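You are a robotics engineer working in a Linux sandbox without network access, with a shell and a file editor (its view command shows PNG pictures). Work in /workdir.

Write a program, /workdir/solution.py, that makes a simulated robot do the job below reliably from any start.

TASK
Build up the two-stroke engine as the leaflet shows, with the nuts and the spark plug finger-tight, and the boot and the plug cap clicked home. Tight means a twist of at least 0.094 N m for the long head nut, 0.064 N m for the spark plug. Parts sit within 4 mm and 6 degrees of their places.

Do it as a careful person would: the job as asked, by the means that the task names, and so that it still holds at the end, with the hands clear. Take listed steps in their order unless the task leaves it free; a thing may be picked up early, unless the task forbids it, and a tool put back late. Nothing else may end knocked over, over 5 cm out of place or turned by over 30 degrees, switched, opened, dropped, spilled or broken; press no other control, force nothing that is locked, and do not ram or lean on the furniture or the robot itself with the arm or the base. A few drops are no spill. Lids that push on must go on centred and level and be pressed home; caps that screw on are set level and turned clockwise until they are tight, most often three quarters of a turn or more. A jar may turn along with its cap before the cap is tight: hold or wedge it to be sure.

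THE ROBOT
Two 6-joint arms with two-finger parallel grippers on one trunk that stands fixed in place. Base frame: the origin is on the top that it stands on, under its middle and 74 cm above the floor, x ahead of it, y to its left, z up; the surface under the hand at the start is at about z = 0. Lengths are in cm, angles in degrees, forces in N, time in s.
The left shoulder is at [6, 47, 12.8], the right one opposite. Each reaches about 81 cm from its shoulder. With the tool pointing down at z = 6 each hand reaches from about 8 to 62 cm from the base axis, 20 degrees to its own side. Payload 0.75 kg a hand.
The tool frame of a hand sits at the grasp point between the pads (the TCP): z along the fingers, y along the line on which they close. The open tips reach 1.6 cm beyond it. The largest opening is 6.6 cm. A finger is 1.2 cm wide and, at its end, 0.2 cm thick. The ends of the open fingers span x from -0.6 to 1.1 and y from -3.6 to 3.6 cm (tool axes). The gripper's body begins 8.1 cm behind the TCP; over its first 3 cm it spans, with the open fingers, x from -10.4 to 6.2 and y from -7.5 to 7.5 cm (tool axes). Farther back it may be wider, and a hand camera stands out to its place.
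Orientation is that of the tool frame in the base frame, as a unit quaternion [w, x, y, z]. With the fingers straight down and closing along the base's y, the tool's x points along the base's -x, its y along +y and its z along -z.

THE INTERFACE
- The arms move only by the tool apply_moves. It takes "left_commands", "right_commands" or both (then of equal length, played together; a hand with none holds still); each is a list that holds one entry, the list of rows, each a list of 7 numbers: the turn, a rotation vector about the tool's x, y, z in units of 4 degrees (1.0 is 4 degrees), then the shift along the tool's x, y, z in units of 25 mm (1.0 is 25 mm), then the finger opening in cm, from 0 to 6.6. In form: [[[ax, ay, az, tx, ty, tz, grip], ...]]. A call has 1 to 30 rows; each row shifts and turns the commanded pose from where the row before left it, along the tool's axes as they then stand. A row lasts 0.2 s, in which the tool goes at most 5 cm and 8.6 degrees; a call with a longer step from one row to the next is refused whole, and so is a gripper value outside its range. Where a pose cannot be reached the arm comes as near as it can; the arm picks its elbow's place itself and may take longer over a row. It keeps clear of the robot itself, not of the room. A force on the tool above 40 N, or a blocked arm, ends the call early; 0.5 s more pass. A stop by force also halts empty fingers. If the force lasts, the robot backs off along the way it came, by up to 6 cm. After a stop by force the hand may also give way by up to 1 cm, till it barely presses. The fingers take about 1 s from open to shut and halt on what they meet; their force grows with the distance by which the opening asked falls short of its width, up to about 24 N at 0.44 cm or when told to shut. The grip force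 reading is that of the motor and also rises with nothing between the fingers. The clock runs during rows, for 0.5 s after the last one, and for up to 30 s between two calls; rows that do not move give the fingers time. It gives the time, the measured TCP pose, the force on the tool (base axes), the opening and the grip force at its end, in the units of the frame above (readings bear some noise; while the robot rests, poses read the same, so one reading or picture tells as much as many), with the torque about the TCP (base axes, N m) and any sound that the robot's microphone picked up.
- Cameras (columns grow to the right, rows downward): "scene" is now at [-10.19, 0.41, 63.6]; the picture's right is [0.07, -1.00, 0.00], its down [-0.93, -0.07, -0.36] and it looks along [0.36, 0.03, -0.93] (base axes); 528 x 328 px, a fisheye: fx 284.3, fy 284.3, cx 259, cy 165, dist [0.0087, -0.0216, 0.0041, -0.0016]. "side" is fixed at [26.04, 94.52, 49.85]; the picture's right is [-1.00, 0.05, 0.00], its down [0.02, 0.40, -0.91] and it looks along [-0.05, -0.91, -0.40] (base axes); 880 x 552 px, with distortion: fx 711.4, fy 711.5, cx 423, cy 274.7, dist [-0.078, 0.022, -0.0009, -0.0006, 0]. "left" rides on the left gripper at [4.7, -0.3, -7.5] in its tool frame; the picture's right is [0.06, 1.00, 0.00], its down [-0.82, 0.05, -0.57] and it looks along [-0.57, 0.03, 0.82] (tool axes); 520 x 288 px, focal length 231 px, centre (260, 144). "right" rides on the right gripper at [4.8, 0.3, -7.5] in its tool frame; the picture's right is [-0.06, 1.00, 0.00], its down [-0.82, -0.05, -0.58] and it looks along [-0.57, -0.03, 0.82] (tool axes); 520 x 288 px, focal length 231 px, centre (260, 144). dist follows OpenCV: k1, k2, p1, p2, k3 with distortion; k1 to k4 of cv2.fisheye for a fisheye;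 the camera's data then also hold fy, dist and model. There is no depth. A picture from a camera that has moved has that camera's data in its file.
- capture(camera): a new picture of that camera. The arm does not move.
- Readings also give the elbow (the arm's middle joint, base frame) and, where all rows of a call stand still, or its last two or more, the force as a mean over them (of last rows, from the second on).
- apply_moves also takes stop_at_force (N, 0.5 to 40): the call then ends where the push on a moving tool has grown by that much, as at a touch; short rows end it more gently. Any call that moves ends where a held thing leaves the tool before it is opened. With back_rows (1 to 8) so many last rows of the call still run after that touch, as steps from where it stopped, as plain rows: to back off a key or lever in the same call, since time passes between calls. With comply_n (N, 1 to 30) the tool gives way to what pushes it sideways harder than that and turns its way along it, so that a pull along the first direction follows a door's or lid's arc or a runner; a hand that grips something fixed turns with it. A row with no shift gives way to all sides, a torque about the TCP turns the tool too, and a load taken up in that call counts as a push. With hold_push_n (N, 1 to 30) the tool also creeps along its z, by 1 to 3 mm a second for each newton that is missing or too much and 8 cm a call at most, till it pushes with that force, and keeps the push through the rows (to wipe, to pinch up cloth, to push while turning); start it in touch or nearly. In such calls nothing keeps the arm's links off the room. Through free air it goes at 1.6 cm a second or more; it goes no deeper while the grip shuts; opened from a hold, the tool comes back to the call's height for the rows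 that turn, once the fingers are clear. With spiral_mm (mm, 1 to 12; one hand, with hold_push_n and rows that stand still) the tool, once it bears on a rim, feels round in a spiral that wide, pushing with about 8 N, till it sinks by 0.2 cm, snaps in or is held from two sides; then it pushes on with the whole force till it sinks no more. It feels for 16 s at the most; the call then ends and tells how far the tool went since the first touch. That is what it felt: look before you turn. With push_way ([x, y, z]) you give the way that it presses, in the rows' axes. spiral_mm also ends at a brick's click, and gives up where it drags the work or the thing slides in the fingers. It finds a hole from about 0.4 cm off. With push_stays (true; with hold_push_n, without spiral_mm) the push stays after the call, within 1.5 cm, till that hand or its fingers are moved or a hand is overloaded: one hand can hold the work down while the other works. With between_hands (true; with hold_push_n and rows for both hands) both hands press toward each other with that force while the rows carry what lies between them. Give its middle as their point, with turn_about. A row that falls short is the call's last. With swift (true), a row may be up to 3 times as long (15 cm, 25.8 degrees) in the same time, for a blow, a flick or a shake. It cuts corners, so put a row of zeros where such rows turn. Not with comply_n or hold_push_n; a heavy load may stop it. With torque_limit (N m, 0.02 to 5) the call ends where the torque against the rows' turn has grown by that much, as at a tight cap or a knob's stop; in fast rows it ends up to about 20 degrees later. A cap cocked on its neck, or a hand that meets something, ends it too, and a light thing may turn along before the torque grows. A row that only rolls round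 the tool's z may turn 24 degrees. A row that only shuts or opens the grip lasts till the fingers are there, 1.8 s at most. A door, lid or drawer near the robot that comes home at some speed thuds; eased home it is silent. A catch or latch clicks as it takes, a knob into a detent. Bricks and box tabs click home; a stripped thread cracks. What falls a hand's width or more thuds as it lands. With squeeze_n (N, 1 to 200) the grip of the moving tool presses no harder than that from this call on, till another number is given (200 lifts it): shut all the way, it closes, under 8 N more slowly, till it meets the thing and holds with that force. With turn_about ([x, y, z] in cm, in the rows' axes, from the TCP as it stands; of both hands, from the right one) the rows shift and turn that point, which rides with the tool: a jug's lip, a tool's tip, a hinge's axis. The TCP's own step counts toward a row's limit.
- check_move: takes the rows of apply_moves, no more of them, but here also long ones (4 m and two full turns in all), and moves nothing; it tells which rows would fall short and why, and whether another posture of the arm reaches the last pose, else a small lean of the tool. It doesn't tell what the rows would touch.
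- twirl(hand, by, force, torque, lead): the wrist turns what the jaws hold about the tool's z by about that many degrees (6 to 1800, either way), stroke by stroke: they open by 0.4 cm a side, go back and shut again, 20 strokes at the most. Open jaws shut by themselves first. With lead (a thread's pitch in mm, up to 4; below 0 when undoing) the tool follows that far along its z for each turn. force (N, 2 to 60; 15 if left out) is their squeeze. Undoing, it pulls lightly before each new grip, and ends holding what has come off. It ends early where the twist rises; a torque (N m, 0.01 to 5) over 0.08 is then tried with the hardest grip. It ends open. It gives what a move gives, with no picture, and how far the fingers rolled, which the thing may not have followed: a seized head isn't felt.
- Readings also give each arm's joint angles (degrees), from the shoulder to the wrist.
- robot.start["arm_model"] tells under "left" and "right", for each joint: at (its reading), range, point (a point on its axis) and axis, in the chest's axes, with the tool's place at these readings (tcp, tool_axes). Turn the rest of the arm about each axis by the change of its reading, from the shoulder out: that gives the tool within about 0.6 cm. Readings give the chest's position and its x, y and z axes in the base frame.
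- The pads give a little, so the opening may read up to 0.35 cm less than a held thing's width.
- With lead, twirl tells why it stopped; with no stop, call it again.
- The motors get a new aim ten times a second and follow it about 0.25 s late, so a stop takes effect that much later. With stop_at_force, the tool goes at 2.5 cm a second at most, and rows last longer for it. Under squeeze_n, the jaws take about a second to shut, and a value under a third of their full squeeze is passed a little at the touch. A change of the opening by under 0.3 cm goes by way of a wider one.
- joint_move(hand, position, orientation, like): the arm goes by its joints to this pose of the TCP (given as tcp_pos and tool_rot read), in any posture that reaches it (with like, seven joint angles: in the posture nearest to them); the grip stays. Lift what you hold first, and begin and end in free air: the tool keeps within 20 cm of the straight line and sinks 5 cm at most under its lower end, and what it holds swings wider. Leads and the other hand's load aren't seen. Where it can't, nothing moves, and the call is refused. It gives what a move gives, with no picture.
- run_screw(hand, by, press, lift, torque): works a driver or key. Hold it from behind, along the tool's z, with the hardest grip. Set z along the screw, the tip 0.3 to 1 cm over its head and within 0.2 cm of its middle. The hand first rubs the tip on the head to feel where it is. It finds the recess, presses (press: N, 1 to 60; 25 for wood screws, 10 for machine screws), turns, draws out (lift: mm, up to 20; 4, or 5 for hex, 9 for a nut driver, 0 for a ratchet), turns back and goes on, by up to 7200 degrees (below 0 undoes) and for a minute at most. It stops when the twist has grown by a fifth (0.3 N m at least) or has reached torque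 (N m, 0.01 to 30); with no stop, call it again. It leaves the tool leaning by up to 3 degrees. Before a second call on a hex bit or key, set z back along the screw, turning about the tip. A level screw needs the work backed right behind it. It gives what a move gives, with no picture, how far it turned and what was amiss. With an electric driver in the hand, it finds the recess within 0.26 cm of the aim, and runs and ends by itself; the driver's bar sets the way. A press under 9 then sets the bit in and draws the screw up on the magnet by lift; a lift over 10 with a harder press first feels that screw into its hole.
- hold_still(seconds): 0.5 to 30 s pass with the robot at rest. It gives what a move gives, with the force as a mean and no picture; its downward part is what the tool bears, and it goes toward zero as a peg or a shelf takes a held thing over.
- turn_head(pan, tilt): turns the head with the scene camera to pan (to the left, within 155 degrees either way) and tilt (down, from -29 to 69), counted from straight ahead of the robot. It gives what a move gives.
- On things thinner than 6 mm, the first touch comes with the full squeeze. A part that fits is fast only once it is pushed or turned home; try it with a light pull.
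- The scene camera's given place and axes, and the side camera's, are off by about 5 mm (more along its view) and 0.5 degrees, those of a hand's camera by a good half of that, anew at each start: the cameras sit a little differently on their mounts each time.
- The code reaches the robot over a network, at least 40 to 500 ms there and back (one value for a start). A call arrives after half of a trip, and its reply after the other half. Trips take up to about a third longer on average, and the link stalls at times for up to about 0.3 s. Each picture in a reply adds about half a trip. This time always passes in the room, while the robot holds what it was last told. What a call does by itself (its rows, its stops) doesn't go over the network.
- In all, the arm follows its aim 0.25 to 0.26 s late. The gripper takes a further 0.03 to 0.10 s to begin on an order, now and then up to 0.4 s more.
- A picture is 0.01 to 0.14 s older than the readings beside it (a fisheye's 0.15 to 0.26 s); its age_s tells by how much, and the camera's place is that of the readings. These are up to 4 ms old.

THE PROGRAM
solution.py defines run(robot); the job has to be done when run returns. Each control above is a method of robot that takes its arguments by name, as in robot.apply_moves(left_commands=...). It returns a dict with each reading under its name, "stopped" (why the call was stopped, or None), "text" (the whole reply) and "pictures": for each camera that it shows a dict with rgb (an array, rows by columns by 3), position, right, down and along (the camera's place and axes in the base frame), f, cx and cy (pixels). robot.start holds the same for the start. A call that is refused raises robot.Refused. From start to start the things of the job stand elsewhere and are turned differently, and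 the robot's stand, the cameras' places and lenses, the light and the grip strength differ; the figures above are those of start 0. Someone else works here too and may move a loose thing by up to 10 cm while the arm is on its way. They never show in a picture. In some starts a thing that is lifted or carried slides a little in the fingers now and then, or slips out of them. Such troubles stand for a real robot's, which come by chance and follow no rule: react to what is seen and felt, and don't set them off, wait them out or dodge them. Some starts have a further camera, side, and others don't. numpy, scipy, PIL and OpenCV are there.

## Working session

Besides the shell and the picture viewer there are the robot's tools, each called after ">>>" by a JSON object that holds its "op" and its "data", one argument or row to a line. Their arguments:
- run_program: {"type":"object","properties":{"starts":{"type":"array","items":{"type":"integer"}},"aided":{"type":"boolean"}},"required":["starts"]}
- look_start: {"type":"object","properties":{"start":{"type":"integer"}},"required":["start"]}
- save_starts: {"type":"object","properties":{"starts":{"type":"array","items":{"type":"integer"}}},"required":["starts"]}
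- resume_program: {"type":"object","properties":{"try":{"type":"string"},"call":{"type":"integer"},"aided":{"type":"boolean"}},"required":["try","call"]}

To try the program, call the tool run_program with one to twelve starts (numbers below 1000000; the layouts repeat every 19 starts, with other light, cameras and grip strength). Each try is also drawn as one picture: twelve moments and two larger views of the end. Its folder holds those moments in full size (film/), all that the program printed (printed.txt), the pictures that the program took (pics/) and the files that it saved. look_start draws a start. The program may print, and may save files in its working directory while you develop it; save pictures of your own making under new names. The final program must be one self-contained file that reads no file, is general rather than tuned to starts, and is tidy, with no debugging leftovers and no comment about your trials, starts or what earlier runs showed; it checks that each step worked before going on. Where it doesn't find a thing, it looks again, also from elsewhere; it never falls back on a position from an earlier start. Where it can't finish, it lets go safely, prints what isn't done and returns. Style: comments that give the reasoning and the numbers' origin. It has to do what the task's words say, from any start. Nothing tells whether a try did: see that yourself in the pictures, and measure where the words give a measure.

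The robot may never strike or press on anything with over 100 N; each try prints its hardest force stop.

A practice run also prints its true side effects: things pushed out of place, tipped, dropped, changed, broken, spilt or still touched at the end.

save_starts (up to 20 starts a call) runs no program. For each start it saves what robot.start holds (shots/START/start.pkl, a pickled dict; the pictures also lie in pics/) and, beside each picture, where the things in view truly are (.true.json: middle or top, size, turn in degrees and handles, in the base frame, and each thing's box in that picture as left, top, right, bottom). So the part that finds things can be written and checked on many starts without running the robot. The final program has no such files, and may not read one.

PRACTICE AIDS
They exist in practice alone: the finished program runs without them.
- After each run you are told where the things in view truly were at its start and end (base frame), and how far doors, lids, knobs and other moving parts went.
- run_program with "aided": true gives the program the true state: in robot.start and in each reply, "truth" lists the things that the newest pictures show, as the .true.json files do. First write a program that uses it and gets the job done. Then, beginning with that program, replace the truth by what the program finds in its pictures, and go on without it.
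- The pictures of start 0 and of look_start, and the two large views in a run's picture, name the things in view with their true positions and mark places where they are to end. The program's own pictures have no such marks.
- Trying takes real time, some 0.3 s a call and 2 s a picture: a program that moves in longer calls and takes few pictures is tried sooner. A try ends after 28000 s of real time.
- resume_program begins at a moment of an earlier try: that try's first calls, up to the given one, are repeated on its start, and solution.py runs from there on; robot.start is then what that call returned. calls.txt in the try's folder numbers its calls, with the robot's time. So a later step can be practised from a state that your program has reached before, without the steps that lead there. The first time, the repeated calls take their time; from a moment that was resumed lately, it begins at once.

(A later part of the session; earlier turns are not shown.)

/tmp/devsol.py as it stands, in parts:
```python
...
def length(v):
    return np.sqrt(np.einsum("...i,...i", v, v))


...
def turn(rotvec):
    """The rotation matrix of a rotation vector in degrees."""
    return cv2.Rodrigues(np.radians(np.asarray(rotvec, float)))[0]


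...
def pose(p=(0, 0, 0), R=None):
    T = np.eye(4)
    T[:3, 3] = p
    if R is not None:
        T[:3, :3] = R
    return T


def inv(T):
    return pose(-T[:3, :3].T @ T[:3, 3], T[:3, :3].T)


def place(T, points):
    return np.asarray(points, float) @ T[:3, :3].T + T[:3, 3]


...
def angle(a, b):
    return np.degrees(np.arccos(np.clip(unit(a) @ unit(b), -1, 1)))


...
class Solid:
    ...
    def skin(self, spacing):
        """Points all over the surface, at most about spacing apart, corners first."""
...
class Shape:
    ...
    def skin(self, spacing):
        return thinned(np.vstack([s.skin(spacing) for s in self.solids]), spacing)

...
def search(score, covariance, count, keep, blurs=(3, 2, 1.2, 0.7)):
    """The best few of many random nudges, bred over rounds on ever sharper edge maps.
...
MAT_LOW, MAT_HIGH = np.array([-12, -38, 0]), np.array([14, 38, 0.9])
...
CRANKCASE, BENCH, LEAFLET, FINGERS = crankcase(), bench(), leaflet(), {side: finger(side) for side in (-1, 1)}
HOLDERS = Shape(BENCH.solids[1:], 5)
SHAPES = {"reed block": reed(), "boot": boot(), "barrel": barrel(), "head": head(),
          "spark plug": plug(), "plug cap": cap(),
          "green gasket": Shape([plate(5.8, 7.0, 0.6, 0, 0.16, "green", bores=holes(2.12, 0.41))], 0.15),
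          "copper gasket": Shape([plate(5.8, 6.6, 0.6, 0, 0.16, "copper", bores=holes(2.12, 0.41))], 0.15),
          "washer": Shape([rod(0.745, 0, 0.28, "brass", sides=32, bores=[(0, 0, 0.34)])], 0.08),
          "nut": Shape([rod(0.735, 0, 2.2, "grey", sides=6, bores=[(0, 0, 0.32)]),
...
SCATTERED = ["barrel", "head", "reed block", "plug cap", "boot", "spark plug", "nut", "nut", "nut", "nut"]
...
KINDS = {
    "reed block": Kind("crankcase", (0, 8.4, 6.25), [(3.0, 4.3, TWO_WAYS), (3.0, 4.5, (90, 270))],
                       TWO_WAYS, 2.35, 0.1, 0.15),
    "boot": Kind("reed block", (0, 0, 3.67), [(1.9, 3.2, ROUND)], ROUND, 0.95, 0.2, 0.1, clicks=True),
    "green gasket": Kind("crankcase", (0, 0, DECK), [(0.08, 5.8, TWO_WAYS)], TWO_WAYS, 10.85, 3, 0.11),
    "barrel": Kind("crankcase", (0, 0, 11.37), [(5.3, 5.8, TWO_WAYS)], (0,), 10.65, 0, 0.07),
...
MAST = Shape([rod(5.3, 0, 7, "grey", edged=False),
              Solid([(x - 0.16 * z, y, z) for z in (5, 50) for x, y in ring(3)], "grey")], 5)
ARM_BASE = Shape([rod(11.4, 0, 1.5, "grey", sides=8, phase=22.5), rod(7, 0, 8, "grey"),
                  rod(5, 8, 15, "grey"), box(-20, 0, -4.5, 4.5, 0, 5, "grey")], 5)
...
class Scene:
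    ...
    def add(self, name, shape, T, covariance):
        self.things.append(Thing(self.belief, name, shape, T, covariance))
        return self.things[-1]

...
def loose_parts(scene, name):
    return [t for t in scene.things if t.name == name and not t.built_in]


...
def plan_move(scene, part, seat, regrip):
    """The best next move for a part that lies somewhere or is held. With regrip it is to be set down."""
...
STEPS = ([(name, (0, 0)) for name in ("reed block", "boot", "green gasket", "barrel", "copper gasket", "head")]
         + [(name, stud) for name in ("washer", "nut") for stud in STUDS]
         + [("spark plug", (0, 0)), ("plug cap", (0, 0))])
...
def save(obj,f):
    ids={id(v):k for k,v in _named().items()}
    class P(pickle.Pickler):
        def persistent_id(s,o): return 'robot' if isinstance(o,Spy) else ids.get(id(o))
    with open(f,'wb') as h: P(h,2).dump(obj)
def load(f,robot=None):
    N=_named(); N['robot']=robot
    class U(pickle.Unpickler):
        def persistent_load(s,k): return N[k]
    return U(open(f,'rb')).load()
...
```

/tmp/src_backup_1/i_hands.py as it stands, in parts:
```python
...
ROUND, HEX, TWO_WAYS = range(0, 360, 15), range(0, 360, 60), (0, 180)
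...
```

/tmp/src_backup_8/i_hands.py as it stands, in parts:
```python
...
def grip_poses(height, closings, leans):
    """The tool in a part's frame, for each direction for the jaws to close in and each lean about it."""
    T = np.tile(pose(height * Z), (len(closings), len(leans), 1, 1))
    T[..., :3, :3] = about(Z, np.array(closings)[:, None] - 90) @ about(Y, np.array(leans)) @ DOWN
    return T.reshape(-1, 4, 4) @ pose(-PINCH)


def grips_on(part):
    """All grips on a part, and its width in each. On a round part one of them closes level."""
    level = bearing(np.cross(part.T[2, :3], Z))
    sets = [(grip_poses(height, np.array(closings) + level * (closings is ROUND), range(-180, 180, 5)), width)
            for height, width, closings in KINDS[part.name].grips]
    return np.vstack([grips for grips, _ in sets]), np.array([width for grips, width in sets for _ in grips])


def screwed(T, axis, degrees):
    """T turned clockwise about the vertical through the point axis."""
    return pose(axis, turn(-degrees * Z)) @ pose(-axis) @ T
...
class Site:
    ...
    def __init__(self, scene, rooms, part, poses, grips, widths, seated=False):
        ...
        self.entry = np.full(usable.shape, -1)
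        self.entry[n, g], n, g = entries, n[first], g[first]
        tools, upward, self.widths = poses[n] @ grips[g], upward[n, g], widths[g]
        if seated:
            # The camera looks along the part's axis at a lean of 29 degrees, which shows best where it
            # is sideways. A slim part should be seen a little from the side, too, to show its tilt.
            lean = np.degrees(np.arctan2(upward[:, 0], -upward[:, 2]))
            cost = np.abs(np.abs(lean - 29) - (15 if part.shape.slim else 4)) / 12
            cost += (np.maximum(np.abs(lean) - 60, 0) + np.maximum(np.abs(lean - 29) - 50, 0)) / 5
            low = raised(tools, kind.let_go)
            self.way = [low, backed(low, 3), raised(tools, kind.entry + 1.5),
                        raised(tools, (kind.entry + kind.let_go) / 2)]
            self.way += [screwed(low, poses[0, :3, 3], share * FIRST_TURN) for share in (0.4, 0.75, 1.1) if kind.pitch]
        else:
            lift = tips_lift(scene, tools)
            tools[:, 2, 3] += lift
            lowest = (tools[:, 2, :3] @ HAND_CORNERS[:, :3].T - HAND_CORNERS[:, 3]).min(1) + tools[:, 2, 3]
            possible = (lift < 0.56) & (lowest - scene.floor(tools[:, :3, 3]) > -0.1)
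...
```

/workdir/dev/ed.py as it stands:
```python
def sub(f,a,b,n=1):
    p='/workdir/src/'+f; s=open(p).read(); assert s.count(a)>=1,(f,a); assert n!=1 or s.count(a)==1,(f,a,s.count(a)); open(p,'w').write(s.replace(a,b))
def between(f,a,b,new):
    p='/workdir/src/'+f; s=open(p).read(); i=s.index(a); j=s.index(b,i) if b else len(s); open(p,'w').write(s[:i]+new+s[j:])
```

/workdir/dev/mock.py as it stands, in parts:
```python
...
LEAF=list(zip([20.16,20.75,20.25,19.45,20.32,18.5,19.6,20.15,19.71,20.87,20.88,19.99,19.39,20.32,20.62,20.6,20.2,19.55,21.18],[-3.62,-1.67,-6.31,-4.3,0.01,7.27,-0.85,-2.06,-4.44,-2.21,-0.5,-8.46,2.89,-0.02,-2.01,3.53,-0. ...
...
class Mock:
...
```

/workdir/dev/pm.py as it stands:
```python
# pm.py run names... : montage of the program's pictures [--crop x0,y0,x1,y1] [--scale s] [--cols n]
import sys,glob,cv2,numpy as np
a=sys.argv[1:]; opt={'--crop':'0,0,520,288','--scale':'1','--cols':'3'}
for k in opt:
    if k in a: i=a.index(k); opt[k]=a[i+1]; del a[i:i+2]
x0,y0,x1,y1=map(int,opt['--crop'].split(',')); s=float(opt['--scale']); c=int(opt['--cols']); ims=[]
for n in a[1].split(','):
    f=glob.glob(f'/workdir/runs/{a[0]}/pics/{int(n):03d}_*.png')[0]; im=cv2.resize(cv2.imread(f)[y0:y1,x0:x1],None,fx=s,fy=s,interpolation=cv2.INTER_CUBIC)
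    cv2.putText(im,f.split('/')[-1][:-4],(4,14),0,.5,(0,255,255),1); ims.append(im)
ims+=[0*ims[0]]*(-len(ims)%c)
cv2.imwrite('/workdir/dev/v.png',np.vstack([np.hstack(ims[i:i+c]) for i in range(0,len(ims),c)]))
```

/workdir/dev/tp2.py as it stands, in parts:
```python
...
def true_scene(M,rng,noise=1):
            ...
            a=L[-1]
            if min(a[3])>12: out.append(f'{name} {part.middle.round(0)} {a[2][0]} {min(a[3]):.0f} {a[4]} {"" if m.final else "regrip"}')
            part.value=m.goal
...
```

```bash
cd /workdir; for r in 209 217; do echo == $r; grep -n hold_still runs/020_start$r/calls.txt; ls runs/020_start$r/pics | grep png | sed 's/.png//; s/_left/l/; s/_right/r/' | tr '\n' ' '; echo; done; grep -B3 -A3 hold_still runs/020_start209/calls.txt | tr '\n' ';'; echo;  grep -B4 -A3 hold_still runs/020_start217/calls.txt | tr '\n' ';'
```

```text
== 209
74:74 211.5 s hold_still
229:229 573.9 s hold_still
232:232 579.7 s hold_still
000l 000r 000_scene 000_side 007_scene 010l 012l 015l 017l 021l 026r 028r 031r 034r 037r 040r 042r 046l 049l 051l 055r 058r 062l 066r 069r 071r 074r 076r 079r 081r 085l 089l 091l 101l 104l 106l 108l 111l 113l 115l 118l 123l 127l 129l 136l 138l 140l 147l 151l 153l 161l 164l 166l 171l 175l 177l 190l 194l 197l 199l 204l 208l 210l 229l 232l 236l 238l 243l 246l 249l 260l 265r 267r 276r 278r 280r 282r 284r 286r 292r 295r 297r 312r 315r 317r 325r 328r 330r 340r 344r 346r 352r 355r 357r 365r 367r 369r 375r 378r 381r 392r 394r 396r 402r 405r 407r 419r 423l 425l 430l 432l 434l 447l 449l 471l 484l 487r 489r 494r 498r 500r 509r 512l 536l 549l 552r 554r 561r 564r 566r 579r 582l 615l 635l 640r 642r 647r 650r 652r 664r 667l 691l 705l 708r 710r 715r 718r 720r 732r 736l 755l 767l 770r 772r 777r 780r 782r 796r 
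== 217
584:584 1528.5 s hold_still
599:599 1567.6 s hold_still
000l 000r 000_scene 000_side 007_scene 010l 012l 015l 018l 021l 026r 028r 031r 034r 036r 039r 041r 044r 048l 050l 053l 055l 058l 061l 063l 068r 071r 075l 077l 080l 082l 085l 087l 093l 095l 097l 107l 109l 111l 118l 122l 124l 134l 138l 140l 145l 149l 151l 170l 174l 176l 179l 184l 188l 190l 209l 213l 215l 217l 225l 228l 230l 240l 244r 246r 252r 255r 257r 269r 276l 278l 286l 290l 292l 301l 305r 307r 313r 316r 319r 330r 332r 334r 342r 344r 346r 363r 365r 367r 374r 378r 380r 391r 395l 398l 403l 406l 408l 417l 421l 446l 457l 461r 463r 469r 473r 475r 488r 491l 517l 531l 536r 538r 544r 547r 549r 558r 562l 608l 623l 629l 632l 634l 637l 640l 645l 647l 649l 652l 655l 661l 663l 665l 667l 670r 672r 674r 676r 678r 680r 683l 685l 687l 690r 693r 695r 697r 702r 705r 707r 720r 724l 750l 773l 776l 778l 783l 786l 788l 798l 802l 836l 870l 873l 875l 880l 883l 885l 899l 
71 205.6 s apply_moves;72 207.4 s apply_moves;73 209.7 s apply_moves;74 211.5 s hold_still;75 212.9 s apply_moves;76 214.5 s joint_move;77 217.5 s apply_moves;--;226 566.8 s capture;227 570.6 s apply_moves;228 570.9 s capture;229 573.9 s hold_still;230 575.1 s apply_moves;231 577.5 s apply_moves;232 579.7 s hold_still;233 580.9 s apply_moves;234 583.4 s apply_moves;235 587.5 s apply_moves;
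580 1515.0 s capture;581 1523.4 s apply_moves;582 1525.0 s apply_moves;583 1525.2 s capture;584 1528.5 s hold_still;585 1529.6 s apply_moves;586 1532.1 s apply_moves;587 1536.1 s apply_moves;--;595 1553.8 s capture;596 1562.5 s apply_moves;597 1564.2 s apply_moves;598 1564.5 s capture;599 1567.6 s hold_still;600 1568.7 s apply_moves;601 1571.1 s apply_moves;602 1575.2 s apply_moves;
```

```bash
cd /workdir; python dev/pm.py 020_start209 265,267,276,278,280,282,284,286,292 --cols 3 --scale 0.9; cp dev/v.png dev/v1.png;  python dev/pm.py 020_start217 629,632,634,637,640,645,647,649,652,655,661,663,665,667,670,672,674,676,678,680,683,685,687,690,693,695,697,702 --cols 4 --scale 0.72
```

```text
(no output)
```

View /workdir/dev/v1.png

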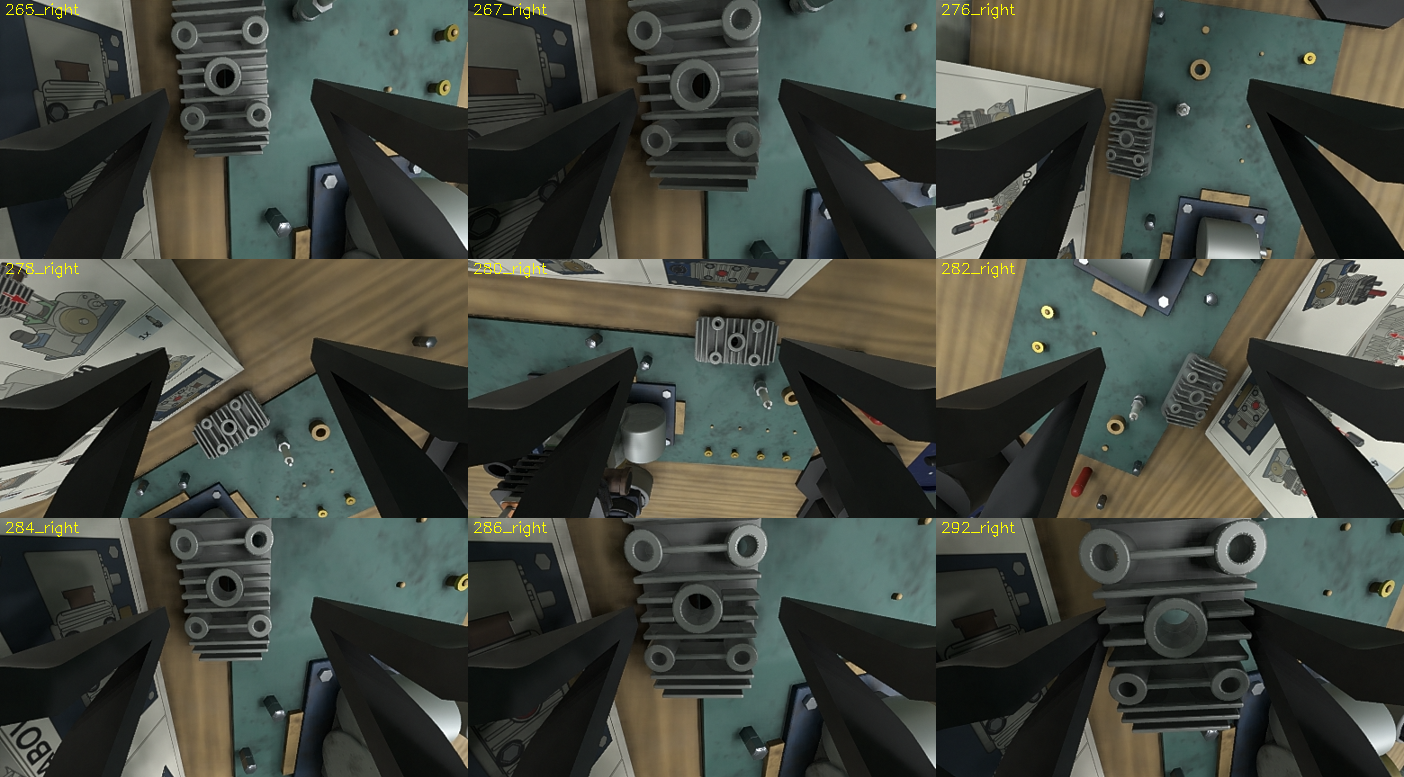

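View /workdir/dev/v.png

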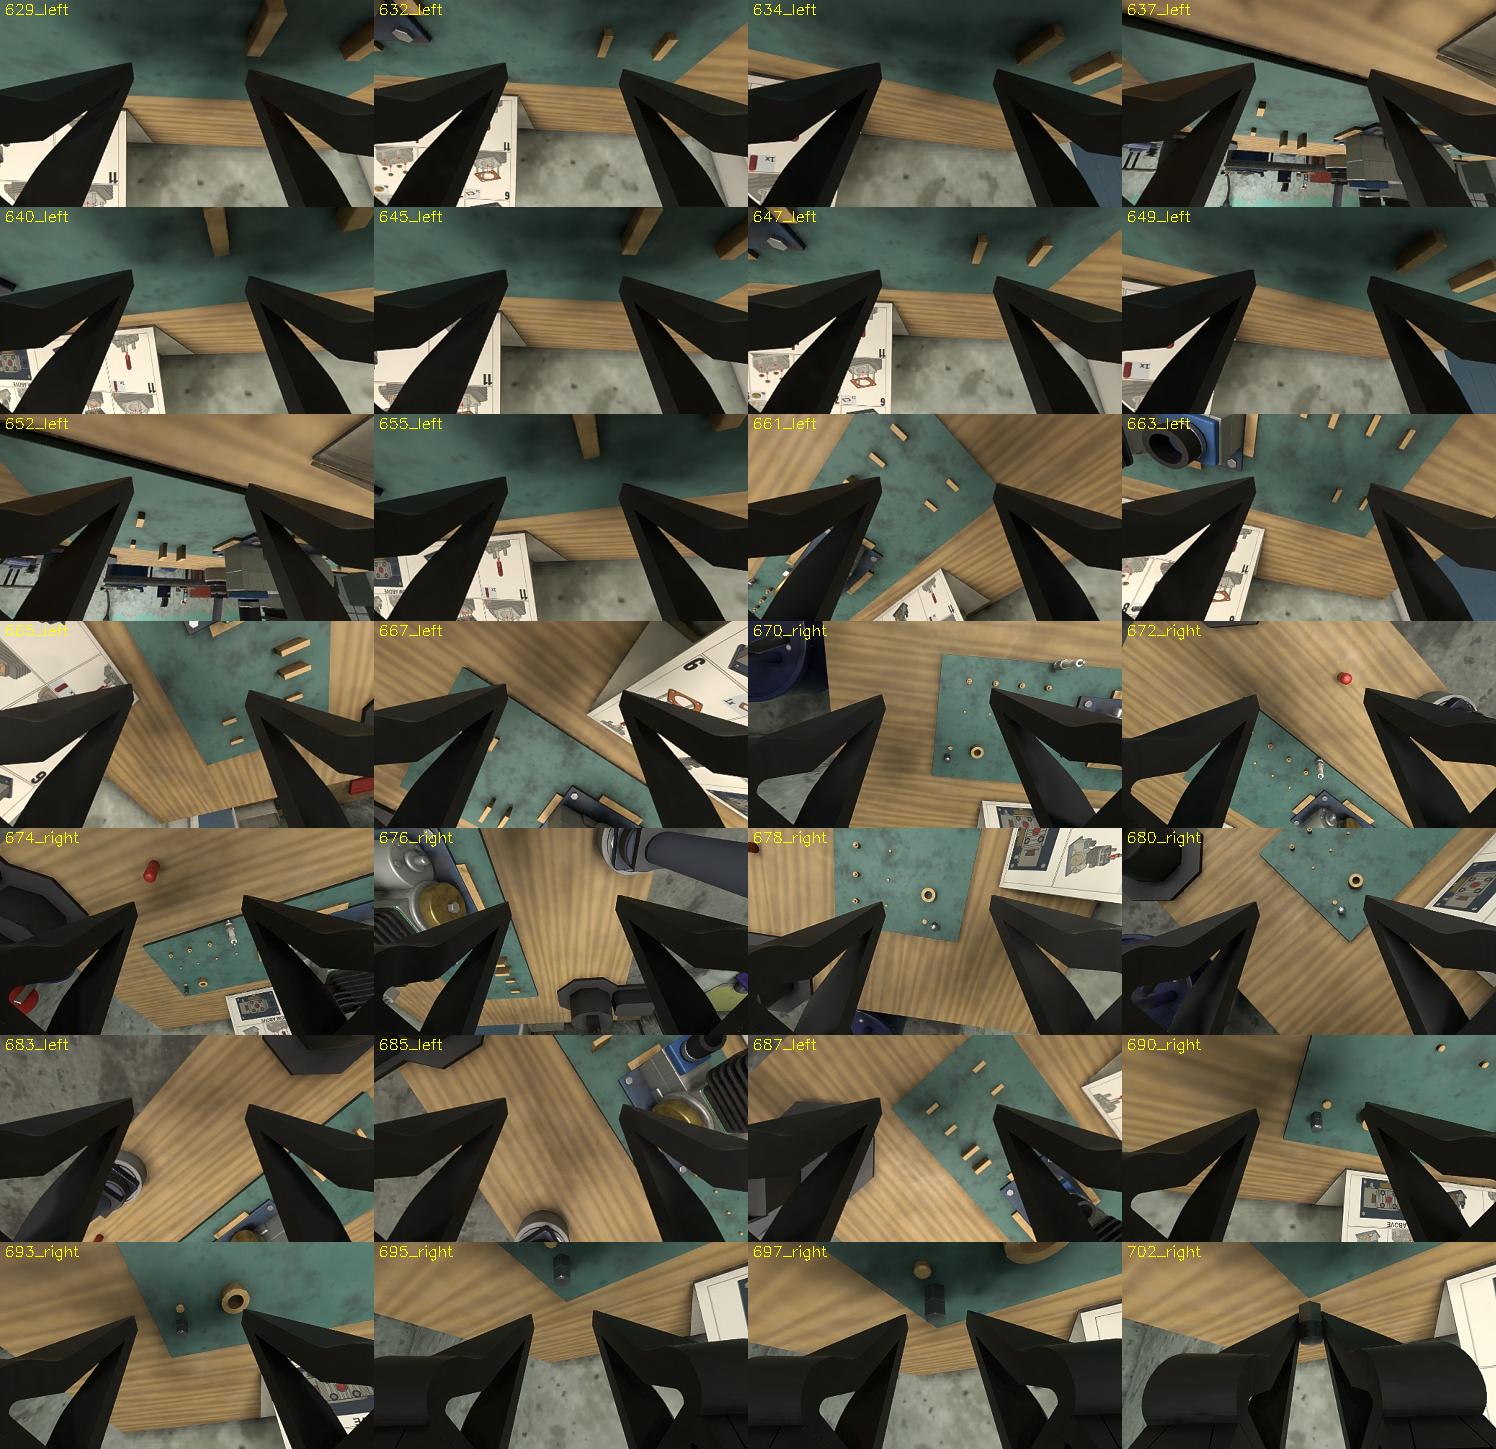

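```bash
cd /workdir; sed -n 1,60p dev/mock.py | cut -c1-260
```

```text
# offline stand-in for the robot: sticky joints, rule-based contacts, ray-cast pictures
TRUE={'green base gasket':'green gasket','copper head gasket':'copper gasket','finned cylinder barrel':'barrel','cylinder head':'head','thick head washer':'washer','reed valve block':'reed block','long head nut':'nut','spark plug':'spark plug','red plug cap':'
LEAF=list(zip([20.16,20.75,20.25,19.45,20.32,18.5,19.6,20.15,19.71,20.87,20.88,19.99,19.39,20.32,20.62,20.6,20.2,19.55,21.18],[-3.62,-1.67,-6.31,-4.3,0.01,7.27,-0.85,-2.06,-4.44,-2.21,-0.5,-8.46,2.89,-0.02,-2.01,3.53,-0.02,-1.57,-2.39]))
COL={'grey':(135,135,132),'blue':(60,75,110),'mat':(62,100,88),'wood':(175,135,80),'green':(50,110,70),'copper':(170,95,55),'brass':(175,140,50),'red':(170,35,30),'black':(35,35,35),'white':(215,212,205),'steel':(150,150,150)}
class MockRefused(Exception): pass
class Obj:
    def __init__(s,name,shape,T): s.name,s.shape,s.T,s.hand,s.seat,s.turned,s.click=name,shape,T,None,None,0,False
def true_poses(n):
    import json,glob
    T={}
    for f in glob.glob(f'/workdir/shots/{n}/pics/*.true.json'):
        for t in json.load(open(f))['things']: T[t['name'],tuple(t['centre'])]=t
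    T=list(T.values()); g=[t for t in T if t['name'].startswith('green')][0]['centre']; E=pose((g[0]+6,g[1]-30,0)); out=[]
    for i in range(4): out.append(('washer',E@pose((-7.5,-17.5-5*i,1.8))))
    for t in T:
        if t['name'] in TRUE and 'washer' not in t['name']:
            k=TRUE[t['name']]; sh=SHAPES[k]; best=None; c=np.array(t['centre'])
            for az in ([0] if t['tilt']<2 else range(0,360,90 if t['tilt']>40 else 10)):
                R=turn((t['yaw']+90)*Z)@turn(t['tilt']*(turn(az*Z)@X))
                P=pose(c,R)@pose(-sh.middle); p=place(P,sh.skin(.4)); b=place(inv(E),p); on=((b[:,:2]>MAT_LOW[:2])&(b[:,:2]<MAT_HIGH[:2])).all(1)
                low=(p[:,2]-.9*on).min() if 'gasket' not in k else 0
                if best is None or abs(low)<abs(best[0]): best=(low,P)
            out.append((k,pose(-best[0]*Z)@best[1]))
    while sum(k=='nut' for k,_ in out)<4: out.append(('nut',pose((20.0,15.7,.9))))
    return E,out
class Mock:
    Refused=MockRefused
    def __init__(s,n,seed=0,render=True):
        s.n=n; s.rng=rng=np.random.default_rng(seed*100+n); s.render=render; s.clock=0; s.calls=0; s.pics=0; s.events=[]; s.hooks=[]
        st=pickle.load(open(f'/workdir/shots/{n}/start.pkl','rb')); s.st=st; s.E,parts=true_poses(n)
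        s.fixed=[Obj('bench',BENCH,s.E),Obj('crankcase',CRANKCASE,s.E),Obj('leaflet',LEAFLET,s.E@pose((*LEAF[n],0))),Obj('mast',MAST,np.eye(4))]+[Obj('base',ARM_BASE,pose((6,y,0))) for y in(47,-47)]
        s.parts=[Obj(k,SHAPES[k],T) for k,T in parts]; s.A={}; s.head=st['head pan, tilt']; s.camerr=np.r_[rng.normal(size=3)*.4,rng.normal(size=3)*.4]
        for side in('left','right'):
            q=np.delete(st[side+'_joint angles'],2)*((-1,1,1,-1,1,-1) if side=='left' else 1); sh=np.array([6,47 if side=='left' else -47,12.8])
            nominal=inv(read_pose(st,side))@View(st['pictures'][side]).T
            s.A[side]=dict(q=q,sh=sh,aim=pose(forward(sh,q)[0][:3,3]+.8*Z,DOWN),err=rng.normal(size=6)*1.3,nominal=nominal,mount=nudged(nominal,np.r_[rng.normal(size=3)*.2,rng.normal(size=3)*.25]),w=6.6,held=None,fr=DRAG[10:]*rng.uniform(.8,1.2,6),g=DRAG[:4]*r
        s.slide=0; s.slip=0; s.start=s.reply(); s.start['pictures']={k:s.picture(k) for k in('scene','left','right')}
    def tool(s,side,q=None): a=s.A[side]; return forward(a['sh'],(a['q'] if q is None else q)+a['err'])[0]
    def reply(s,stopped=None,text=''):
        r=dict(stopped=stopped,text=text,clock=round(s.clock,1),pictures={}); r['head pan, tilt']=s.head; s.calls+=1
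        for side,a in s.A.items():
            T=forward(a['sh'],a['q'])[0]; x,y,z,w=Rotation.from_matrix(T[:3,:3]).as_quat()
            r.update({side+'_tcp_pos':T[:3,3].round(2).tolist(),side+'_tool_rot':np.round([w,x,y,z],3).tolist(),side+'_wrist_force':(a['F']+s.rng.normal(size=3)*3).tolist(),side+'_ft_torque':(a['tq']+s.rng.normal(size=3)*.02).tolist(),side+'_grip_width':round(
        for h in s.hooks: h(s)
        return r
    def note(s,t):
        if not s.events or s.events[-1][1]!=t: s.events.append((s.calls,t)); print(f'      MOCK[{s.calls}]',t,flush=True)
    def seats(s,o):
        done={p.name:p for p in s.parts if p.seat is not None}; E=s.E; k=o.name
        if k=='reed block': return [(E@pose((0,8.4,6.25)),2.33,.17)]
        if k=='boot': return [(done['reed block'].T@pose(3.67*Z),.95,.17)] if 'reed block' in done else []
        if k=='washer': return [(E@pose((*p,20.95)),1.1,.11) for p in STUDS]
        if k=='nut': return [(E@pose((*p,21.25)),.8,.13) for p in STUDS]
        if k=='spark plug': return [(done['head'].T@pose(1.6*Z),1.17,.14)] if 'head' in done else []
        if k=='plug cap': return [(done['spark plug'].T@pose(2.91*Z),3.8,.15)] if 'spark plug' in done else []
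        z={'green gasket':11.2,'barrel':11.37,'copper gasket':17.97,'head':18.14}[k]; return [(E@pose(z*Z),STUD_TOP-z,.15)]
    def floor(s,o,T):
        p=place(T,o.shape.skin(.5)); b=place(inv(s.E),p); on=((b[:,:2]>MAT_LOW[:2])&(b[:,:2]<MAT_HIGH[:2])).all(1); return (p[:,2]-.9*on).min()
    def contact(s,o,T,push):
        """the pose that the held part is stopped at"""
```

```bash
cd /workdir; cat > dev/shuffle.py <<'EOF'
# shuffled layouts: every part's pose relative to the mat is taken from a random one of the 19 layouts, and shifted and turned
import functools
_true_poses=functools.cache(true_poses)
def gap_to(name,T,others):
    p=place(T,SHAPES[name].skin(.5))[:,:2]
    return min(cKDTree(place(To,sh.skin(.7))[:,:2]).query(p)[0].min() for sh,To in others)
def fixed_of(n,E): return [(CRANKCASE,E),(LEAFLET,E@pose((*LEAF[n],0))),(MAST,np.eye(4))]+[(ARM_BASE,pose((6,y,0))) for y in(47,-47)]
def shuffled(seed,mingap=2.0):
    def f(n):
        rng=np.random.default_rng(seed); E,parts=_true_poses(n); out=[(k,T) for k,T in parts if k not in SCATTERED]
        for name in SCATTERED:
            sh=SHAPES[name]
            for _ in range(500):
                E2,p2=_true_poses(int(rng.integers(19))); c=[T for k,T in p2 if k==name]; T=E@inv(E2)@c[rng.integers(len(c))]
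                def on(T):
                    b=place(inv(E)@T,sh.skin(.5)); return ((b[:,:2]>MAT_LOW[:2])&(b[:,:2]<MAT_HIGH[:2])).all(1).mean()
                if on(T) in(0,1) and rng.random()<.8:
                    m=place(T,sh.middle); T2=pose(m+np.r_[rng.normal(size=2)*2.5,0],turn(rng.uniform(0,360)*Z))@pose(-m)@T
                    if on(T2)!=on(T): continue
                    T=T2
                m=place(T,sh.middle)
                if not(10<length(m[:2])<66 and 3<m[0]<53 and abs(m[1])<46): continue
                if gap_to(name,T,fixed_of(n,E)+[(SHAPES[k],To) for k,To in out])>mingap and gap_to(name,T,[(HOLDERS,E)])>.3: break
            out.append((name,T))
        return E,out
    return f
EOF
cat > /tmp/g.py <<'EOF'
import sys; sys.argv=['x']; __name__='x'
exec(open('/workdir/dev/tp2.py').read()); exec(open('/workdir/dev/shuffle.py').read())
G={}
for n in range(19):
    E,parts=_true_poses(n)
    for i,(k,T) in enumerate(parts):
        if k in SCATTERED:
            F=fixed_of(n,E)
            G.setdefault(k,[]).append([gap_to(k,T,[(SHAPES[a],b) for j,(a,b) in enumerate(parts) if j!=i]),gap_to(k,T,F[:1]),gap_to(k,T,F[1:2]),gap_to(k,T,F[2:3]),gap_to(k,T,F[3:])])
for k,v in G.items(): print(k,'parts/crank/leaflet/mast/base',np.sort(v,0)[:3].T.round(1).tolist())
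EOF
python /tmp/g.py
```

```text
barrel parts/crank/leaflet/mast/base [[1.2, 2.2, 2.3], [1.2, 1.2, 1.2], [1.8, 2.7, 2.8], [11.8, 22.7, 23.6], [3.2, 8.7, 17.0]]
head parts/crank/leaflet/mast/base [[1.6, 2.2, 2.4], [5.2, 5.5, 5.6], [2.3, 2.5, 3.1], [5.3, 6.7, 10.2], [1.7, 1.7, 10.7]]
reed block parts/crank/leaflet/mast/base [[1.2, 1.7, 3.3], [2.1, 2.5, 4.6], [0.1, 0.4, 4.8], [11.5, 14.0, 16.6], [2.2, 6.9, 7.7]]
nut parts/crank/leaflet/mast/base [[1.6, 2.0, 2.0], [1.7, 1.8, 1.9], [2.3, 2.5, 2.7], [4.2, 10.5, 10.7], [1.4, 3.2, 3.5]]
spark plug parts/crank/leaflet/mast/base [[1.7, 2.5, 2.5], [1.7, 2.0, 2.6], [0.0, 5.5, 5.8], [9.7, 14.2, 19.1], [3.6, 12.4, 15.4]]
plug cap parts/crank/leaflet/mast/base [[2.3, 2.4, 2.6], [1.9, 2.9, 9.6], [2.7, 3.1, 3.3], [14.3, 18.4, 20.4], [4.5, 7.4, 7.8]]
boot parts/crank/leaflet/mast/base [[1.7, 2.5, 3.1], [2.1, 2.3, 2.4], [1.5, 2.0, 3.1], [10.5, 10.9, 12.4], [9.3, 14.3, 16.6]]
```

```bash
cd /workdir; cat > dev/tp3.py <<'EOF'
# tp3.py first last [names]: the planner on shuffled layouts
import sys; _n=__name__; __name__='x'
exec(open('/workdir/dev/tp2.py').read()); exec(open('/workdir/dev/shuffle.py').read()); __name__=_n
def plan_all(seed,names=SCATTERED):
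    global true_poses,say
    true_poses=shuffled(seed,1.7); n=seed%19
    M=Mock(n,seed,render=False); sc=true_scene(M,np.random.default_rng(seed),.5); out=[]; t0=time.time(); L=[]
    say=lambda *a:L.append(a)
    for name,stud in STEPS:
        kind=KINDS[name]; base=next(t for t in sc.things if t.name==kind.on); seat=pose(place(base.T,np.add(kind.seat,(*stud,0))),M.E[:3,:3]); part=loose_parts(sc,name)[0]
        for k in range(4*(name in names)):
            try: m=plan_move(sc,part,seat,False)
            except Exception as e:
                out.append(f'{name} at {(part.middle-M.E[:3,3]).round(0)} tilt {angle(part.T[:3,2],Z):.0f} FAIL {k}'); save((sc,part,seat),f'/tmp/fail_{seed}_{name[:3]}.pkl') if 0 else 0; break
            a=L[-1]
            if min(a[3])>25: out.append(f'{name} {a[2][0]} {min(a[3]):.0f} {"" if m.final else "regrip"}')
            part.value=m.goal
            if m.final: break
        else:
            if name in names: out.append(f'{name} LOOP')
        part.value=seat; part.built_in=True
    print(f's{seed} E{M.E[:2,3]} {time.time()-t0:.0f}s',' | '.join(out),flush=True)
if __name__=='__main__':
    for seed in (range(int(sys.argv[1]),int(sys.argv[2])) if sys.argv[2]!='-' else map(int,sys.argv[1].split(','))): plan_all(seed,sys.argv[3].split(',') if len(sys.argv)>3 else SCATTERED)
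EOF
timeout 570 python dev/tp3.py 0 100 > /tmp/a.txt 2>&1 & timeout 570 python dev/tp3.py 100 200 > /tmp/b.txt 2>&1; wait; cat /tmp/a.txt /tmp/b.txt | wc -l; cat /tmp/a.txt /tmp/b.txt | grep -v 's $'
```

```text
67
s115 E[29.5  1.5] 18s nut at [ 15. -17.   1.] tilt 91 FAIL 0
s120 E[34.5  6.5] 11s nut at [ 16. -11.   1.] tilt 90 FAIL 0
```

```bash
cd /workdir; for n in 740 749 764 792 804 835 883; do python - <<EOF
import json,numpy as np
d=json.load(open('runs/020_start216/pics/${n}_right.json')); print($n,d['position'],np.degrees(np.arccos(-d['along'][2])).round(),np.degrees(np.arcsin(d['right'][2])).round(1),d['along'])
EOF
done; grep -h "plan spark plug" runs/01[5-9]_*/log.txt | grep "final True" | awk '{for(i=1;i<=NF;i++) if($i=="lean") printf "%s ", $(i+1)}'; echo; for d in runs/01[5-9]_*; do awk -v d=$d '/===== spark plug/{f=1} /===== plug cap/{f=0} f&&/plan spark/{for(i=1;i<=NF;i++) if($i=="lean") l=l" "$(i+1)} f&&/set on/{n++} END{if(n>1) print d, l, "offers", n}' $d/log.txt; done
```

```text
740 [21.59, -0.97, 31.59] 42.0 -2.9 [0.5314, 0.4032, -0.745]
749 [21.73, -1.11, 31.39] 42.0 -2.7 [0.5327, 0.4009, -0.7453]
764 [21.61, -1.08, 31.78] 42.0 -3.4 [0.5343, 0.4094, -0.7396]
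792 [21.84, -0.75, 31.45] 42.0 -3.3 [0.5397, 0.4014, -0.7399]
804 [22.83, -2.39, 31.39] 41.0 -2.5 [0.423, 0.5014, -0.7547]
835 [22.79, -2.59, 31.15] 40.0 -2.6 [0.4139, 0.496, -0.7634]
883 [25.27, -0.09, 34.43] 17.0 -2.2 [0.2062, 0.2183, -0.9539]
45 46 45 44 90 75 75 76 25 20 25 24 -90 -90 -88 -88 -89 -88 45 45 45 45 45 45 45 45 45 45 45 44 45 50 50 45 45 45 45 46 50 50 45 45 45 44 45 44 45 45 65 65 45 45 50 50 45 45 50 50 45 45 45 45 45 45 45 45 45 45 45 15 14 45 45 45 45 45 45 45 45 45 46 45 45 45 47 55 55 45 44 50 50 45 45 45 45 
runs/016_start64  90 75 75 76 25 20 25 24 offers 2
runs/016_start70  -90 -90 -88 -88 -89 -88 offers 40
runs/017_start87  50 50 offers 2
runs/017_start91  45 44 offers 2
runs/018_start112  45 45 45 offers 9
runs/019_start116  45 45 offers 4
```

```bash
cd /workdir; python - <<'EOF'
import glob,re,collections
R=collections.defaultdict(list)
for f in sorted(glob.glob('runs/01[4-9]_*/log.txt')):
    cur=None
    for l in open(f):
        m=re.search(r'plan (.+?) (left|right) .*lean (-?\d+) final True',l)
        if m: cur=[m[1],int(m[3]),0,f[5:-8]]; R[m[1]].append(cur)
        if cur and re.search(r'\] +aim ',l): cur[2]+=1
        if '=====' in l: cur=None
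for k,v in R.items():
    b=collections.defaultdict(list)
    for _,lean,n,f in v:
        if n: b[int(round(lean/15)*15)].append(n)
    print(k,' | '.join(f'{a}: n={len(x)} mean {sum(x)/len(x):.1f} max {max(x)}' for a,x in sorted(b.items())))
EOF
echo; grep -h MISHAP runs/01[6-9]_*/log.txt | sed 's/^\[[^]]*\] //' | cut -c1-110 | sed 's/[0-9.]\+/N/g' | sort | uniq -c | sort -rn | head -30
```

```text
reed block 0: n=5 mean 3.6 max 14 | 15: n=1 mean 2.0 max 2 | 30: n=34 mean 2.2 max 14 | 45: n=13 mean 4.1 max 14 | 60: n=4 mean 1.0 max 1 | 75: n=1 mean 12.0 max 12
boot 15: n=1 mean 1.0 max 1 | 30: n=37 mean 1.0 max 1 | 45: n=1 mean 1.0 max 1 | 60: n=3 mean 1.0 max 1 | 75: n=4 mean 1.0 max 1 | 90: n=2 mean 1.0 max 1
green gasket 15: n=2 mean 1.0 max 1 | 30: n=46 mean 1.0 max 2
barrel 0: n=2 mean 1.0 max 1 | 15: n=3 mean 1.3 max 2 | 30: n=43 mean 1.5 max 4
copper gasket 15: n=15 mean 1.0 max 1 | 30: n=33 mean 1.0 max 2
head -30: n=2 mean 1.5 max 2 | 15: n=8 mean 1.4 max 3 | 30: n=38 mean 1.4 max 4
washer 15: n=34 mean 1.1 max 3 | 30: n=154 mean 1.1 max 4 | 45: n=4 mean 1.2 max 2
nut -45: n=5 mean 2.0 max 4 | -30: n=12 mean 1.8 max 7 | 15: n=88 mean 1.7 max 8 | 30: n=10 mean 1.1 max 2 | 45: n=75 mean 1.1 max 3 | 60: n=2 mean 1.0 max 1 | 75: n=1 mean 1.0 max 1 | 90: n=1 mean 1.0 max 1
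spark plug -90: n=5 mean 8.0 max 8 | 15: n=1 mean 1.0 max 1 | 30: n=1 mean 1.0 max 1 | 45: n=37 mean 1.3 max 8 | 60: n=2 mean 1.0 max 1 | 75: n=1 mean 1.0 max 1
plug cap 45: n=38 mean 1.0 max 1

     17 MISHAP Trouble('the jaws closed to N cm') ['build_in', 'fetch', 'pick']
     17 MISHAP Trouble('it is not where it was') ['build_in', 'fetch', 'approach']
     14 MISHAP Trouble('it does not get tight') ['build_in', 'screw_home']
     13 MISHAP Trouble('no grip can be found') ['build_in', 'fetch', 'plan_move']
     12 MISHAP Trouble('its thread does not catch') ['build_in', 'run', 'start_thread']
     11 MISHAP Trouble('the jaws find nothing to turn') ['build_in', 'screw_home']
      8 MISHAP Trouble('the left arm stopped: out of reach') ['build_in', 'fetch', 'approach', 'go', 'move', 'follow',
      6 MISHAP Trouble('it does not go on') ['build_in', 'run', 'lower']
      5 MISHAP Trouble('the right arm stopped: stopped in row N (right hand): the held thing left the tool; the comma
      3 MISHAP Trouble('the right arm stopped: stopped in row N (right hand): the force on the tool passed its limit a
      3 MISHAP Trouble('the left arm stopped: stopped in row N (left hand): the force on the tool passed its limit at 
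      3 MISHAP Trouble('the left arm stopped: out of reach') ['build_in', 'fetch', 'approach', 'line', 'follow', 'send
      3 MISHAP Trouble('it does not sit right') ['build_in', 'check_seated']
      2 MISHAP Trouble('the right arm stopped: out of reach') ['build_in', 'fetch', 'approach', 'line', 'follow', 'sen
      1 MISHAP Trouble('the right arm stopped: stopped in row N (right hand): the force on the tool passed its limit 
      1 MISHAP Trouble('the left wrist would have to flip') ['build_in', 'run', 'start_thread', 'lift_off', 'line', 'f
      1 MISHAP Trouble('the left arm stopped: stopped in row N (left hand): the held thing left the tool; the commande
      1 MISHAP Trouble('the jaws find nothing to turn') ['build_in', 'screw_home', 'tighten', 'take_hold']
      1 MISHAP Trouble('it has slipped out') ['build_in', 'run', 'watch']
```

```bash
cd /workdir; cat > /tmp/e3.py <<'EOF'
exec(open('/workdir/dev/ed.py').read())
sub('i_hands.py','''            for height, width, closings in KINDS[part.name].grips]
''','''            for height, width, closings in KINDS[part.name].grips]
    if part.name == "nut":
        # One that has rolled against the mat's edge can only be fetched away by its two ends.
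        across = pose(part.shape.middle, turn(90 * X)) @ grip_poses(0, TWO_WAYS, range(-180, 180, 10))
        sets.append((across, part.shape.high[2]))
''')
EOF
python /tmp/e3.py; python - <<'EOF'
import glob
exec(''.join(open(f).read() for f in sorted(glob.glob('/workdir/src/[a-z]_*.py'))))
print(grip_poses(0,(90,),[0])[0].round(2)); print((pose(R=turn(90*X))@grip_poses(0,(90,270),[0,30]))[:,:3,1].round(2))
EOF
sed -i 's/grip_poses(0, TWO_WAYS, range(-180, 180, 10))/grip_poses(0, (90, 270), range(-180, 180, 10))/' src/i_hands.py; timeout 300 python dev/tp3.py 115,120 - nut
```

```text
[[-1.    0.    0.    0.38]
 [ 0.    1.    0.    0.  ]
 [ 0.    0.   -1.    1.2 ]
 [ 0.    0.    0.    1.  ]]
[[ 0.  0.  1.]
 [ 0.  0.  1.]
 [-0. -0. -1.]
 [-0. -0. -1.]]
s115 E[29.5  1.5] 20s 
s120 E[34.5  6.5] 13s 
```

```bash
cd /workdir; cat > /tmp/e4.py <<'EOF'
exec(open('/workdir/dev/ed.py').read())
sub('i_hands.py','''            cost += (np.maximum(np.abs(lean) - 60, 0) + np.maximum(np.abs(lean - 29) - 50, 0)) / 5
''','''            # A steep lean is worst for the plug, whose thread is 4 cm from the pinch and has little play.
            steep = np.maximum(np.abs(lean) - 60, 0) + np.maximum(np.abs(lean - 29) - 50, 0)
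            cost += steep / (2 if part.name == "spark plug" else 5)
''')
EOF
python /tmp/e4.py; sed -i 's/if min(a\[3\])>12:/if min(a[3])>float(os.environ.get("SHOW",12)):/' dev/tp2.py; SHOW=-1 timeout 400 python dev/tp2.py 7 1,2,3,4,5 "spark plug" > /tmp/a.txt 2>&1 & timeout 500 python dev/tp3.py 200 300 > /tmp/b.txt 2>&1; wait; cat /tmp/a.txt; wc -l /tmp/b.txt; grep -v 's $' /tmp/b.txt
```

```text
L7 s1 2s spark plug [ 47. -11.   2.] r 1 lean 45 
L7 s2 0s spark plug [ 47. -11.   2.] r 1 lean 45 
L7 s3 0s spark plug [ 47. -11.   2.] r 1 lean 45 
L7 s4 0s spark plug [ 47. -10.   2.] r 1 lean 45 
L7 s5 0s spark plug [ 47. -10.   1.] r 1 lean 45 
53 /tmp/b.txt
```

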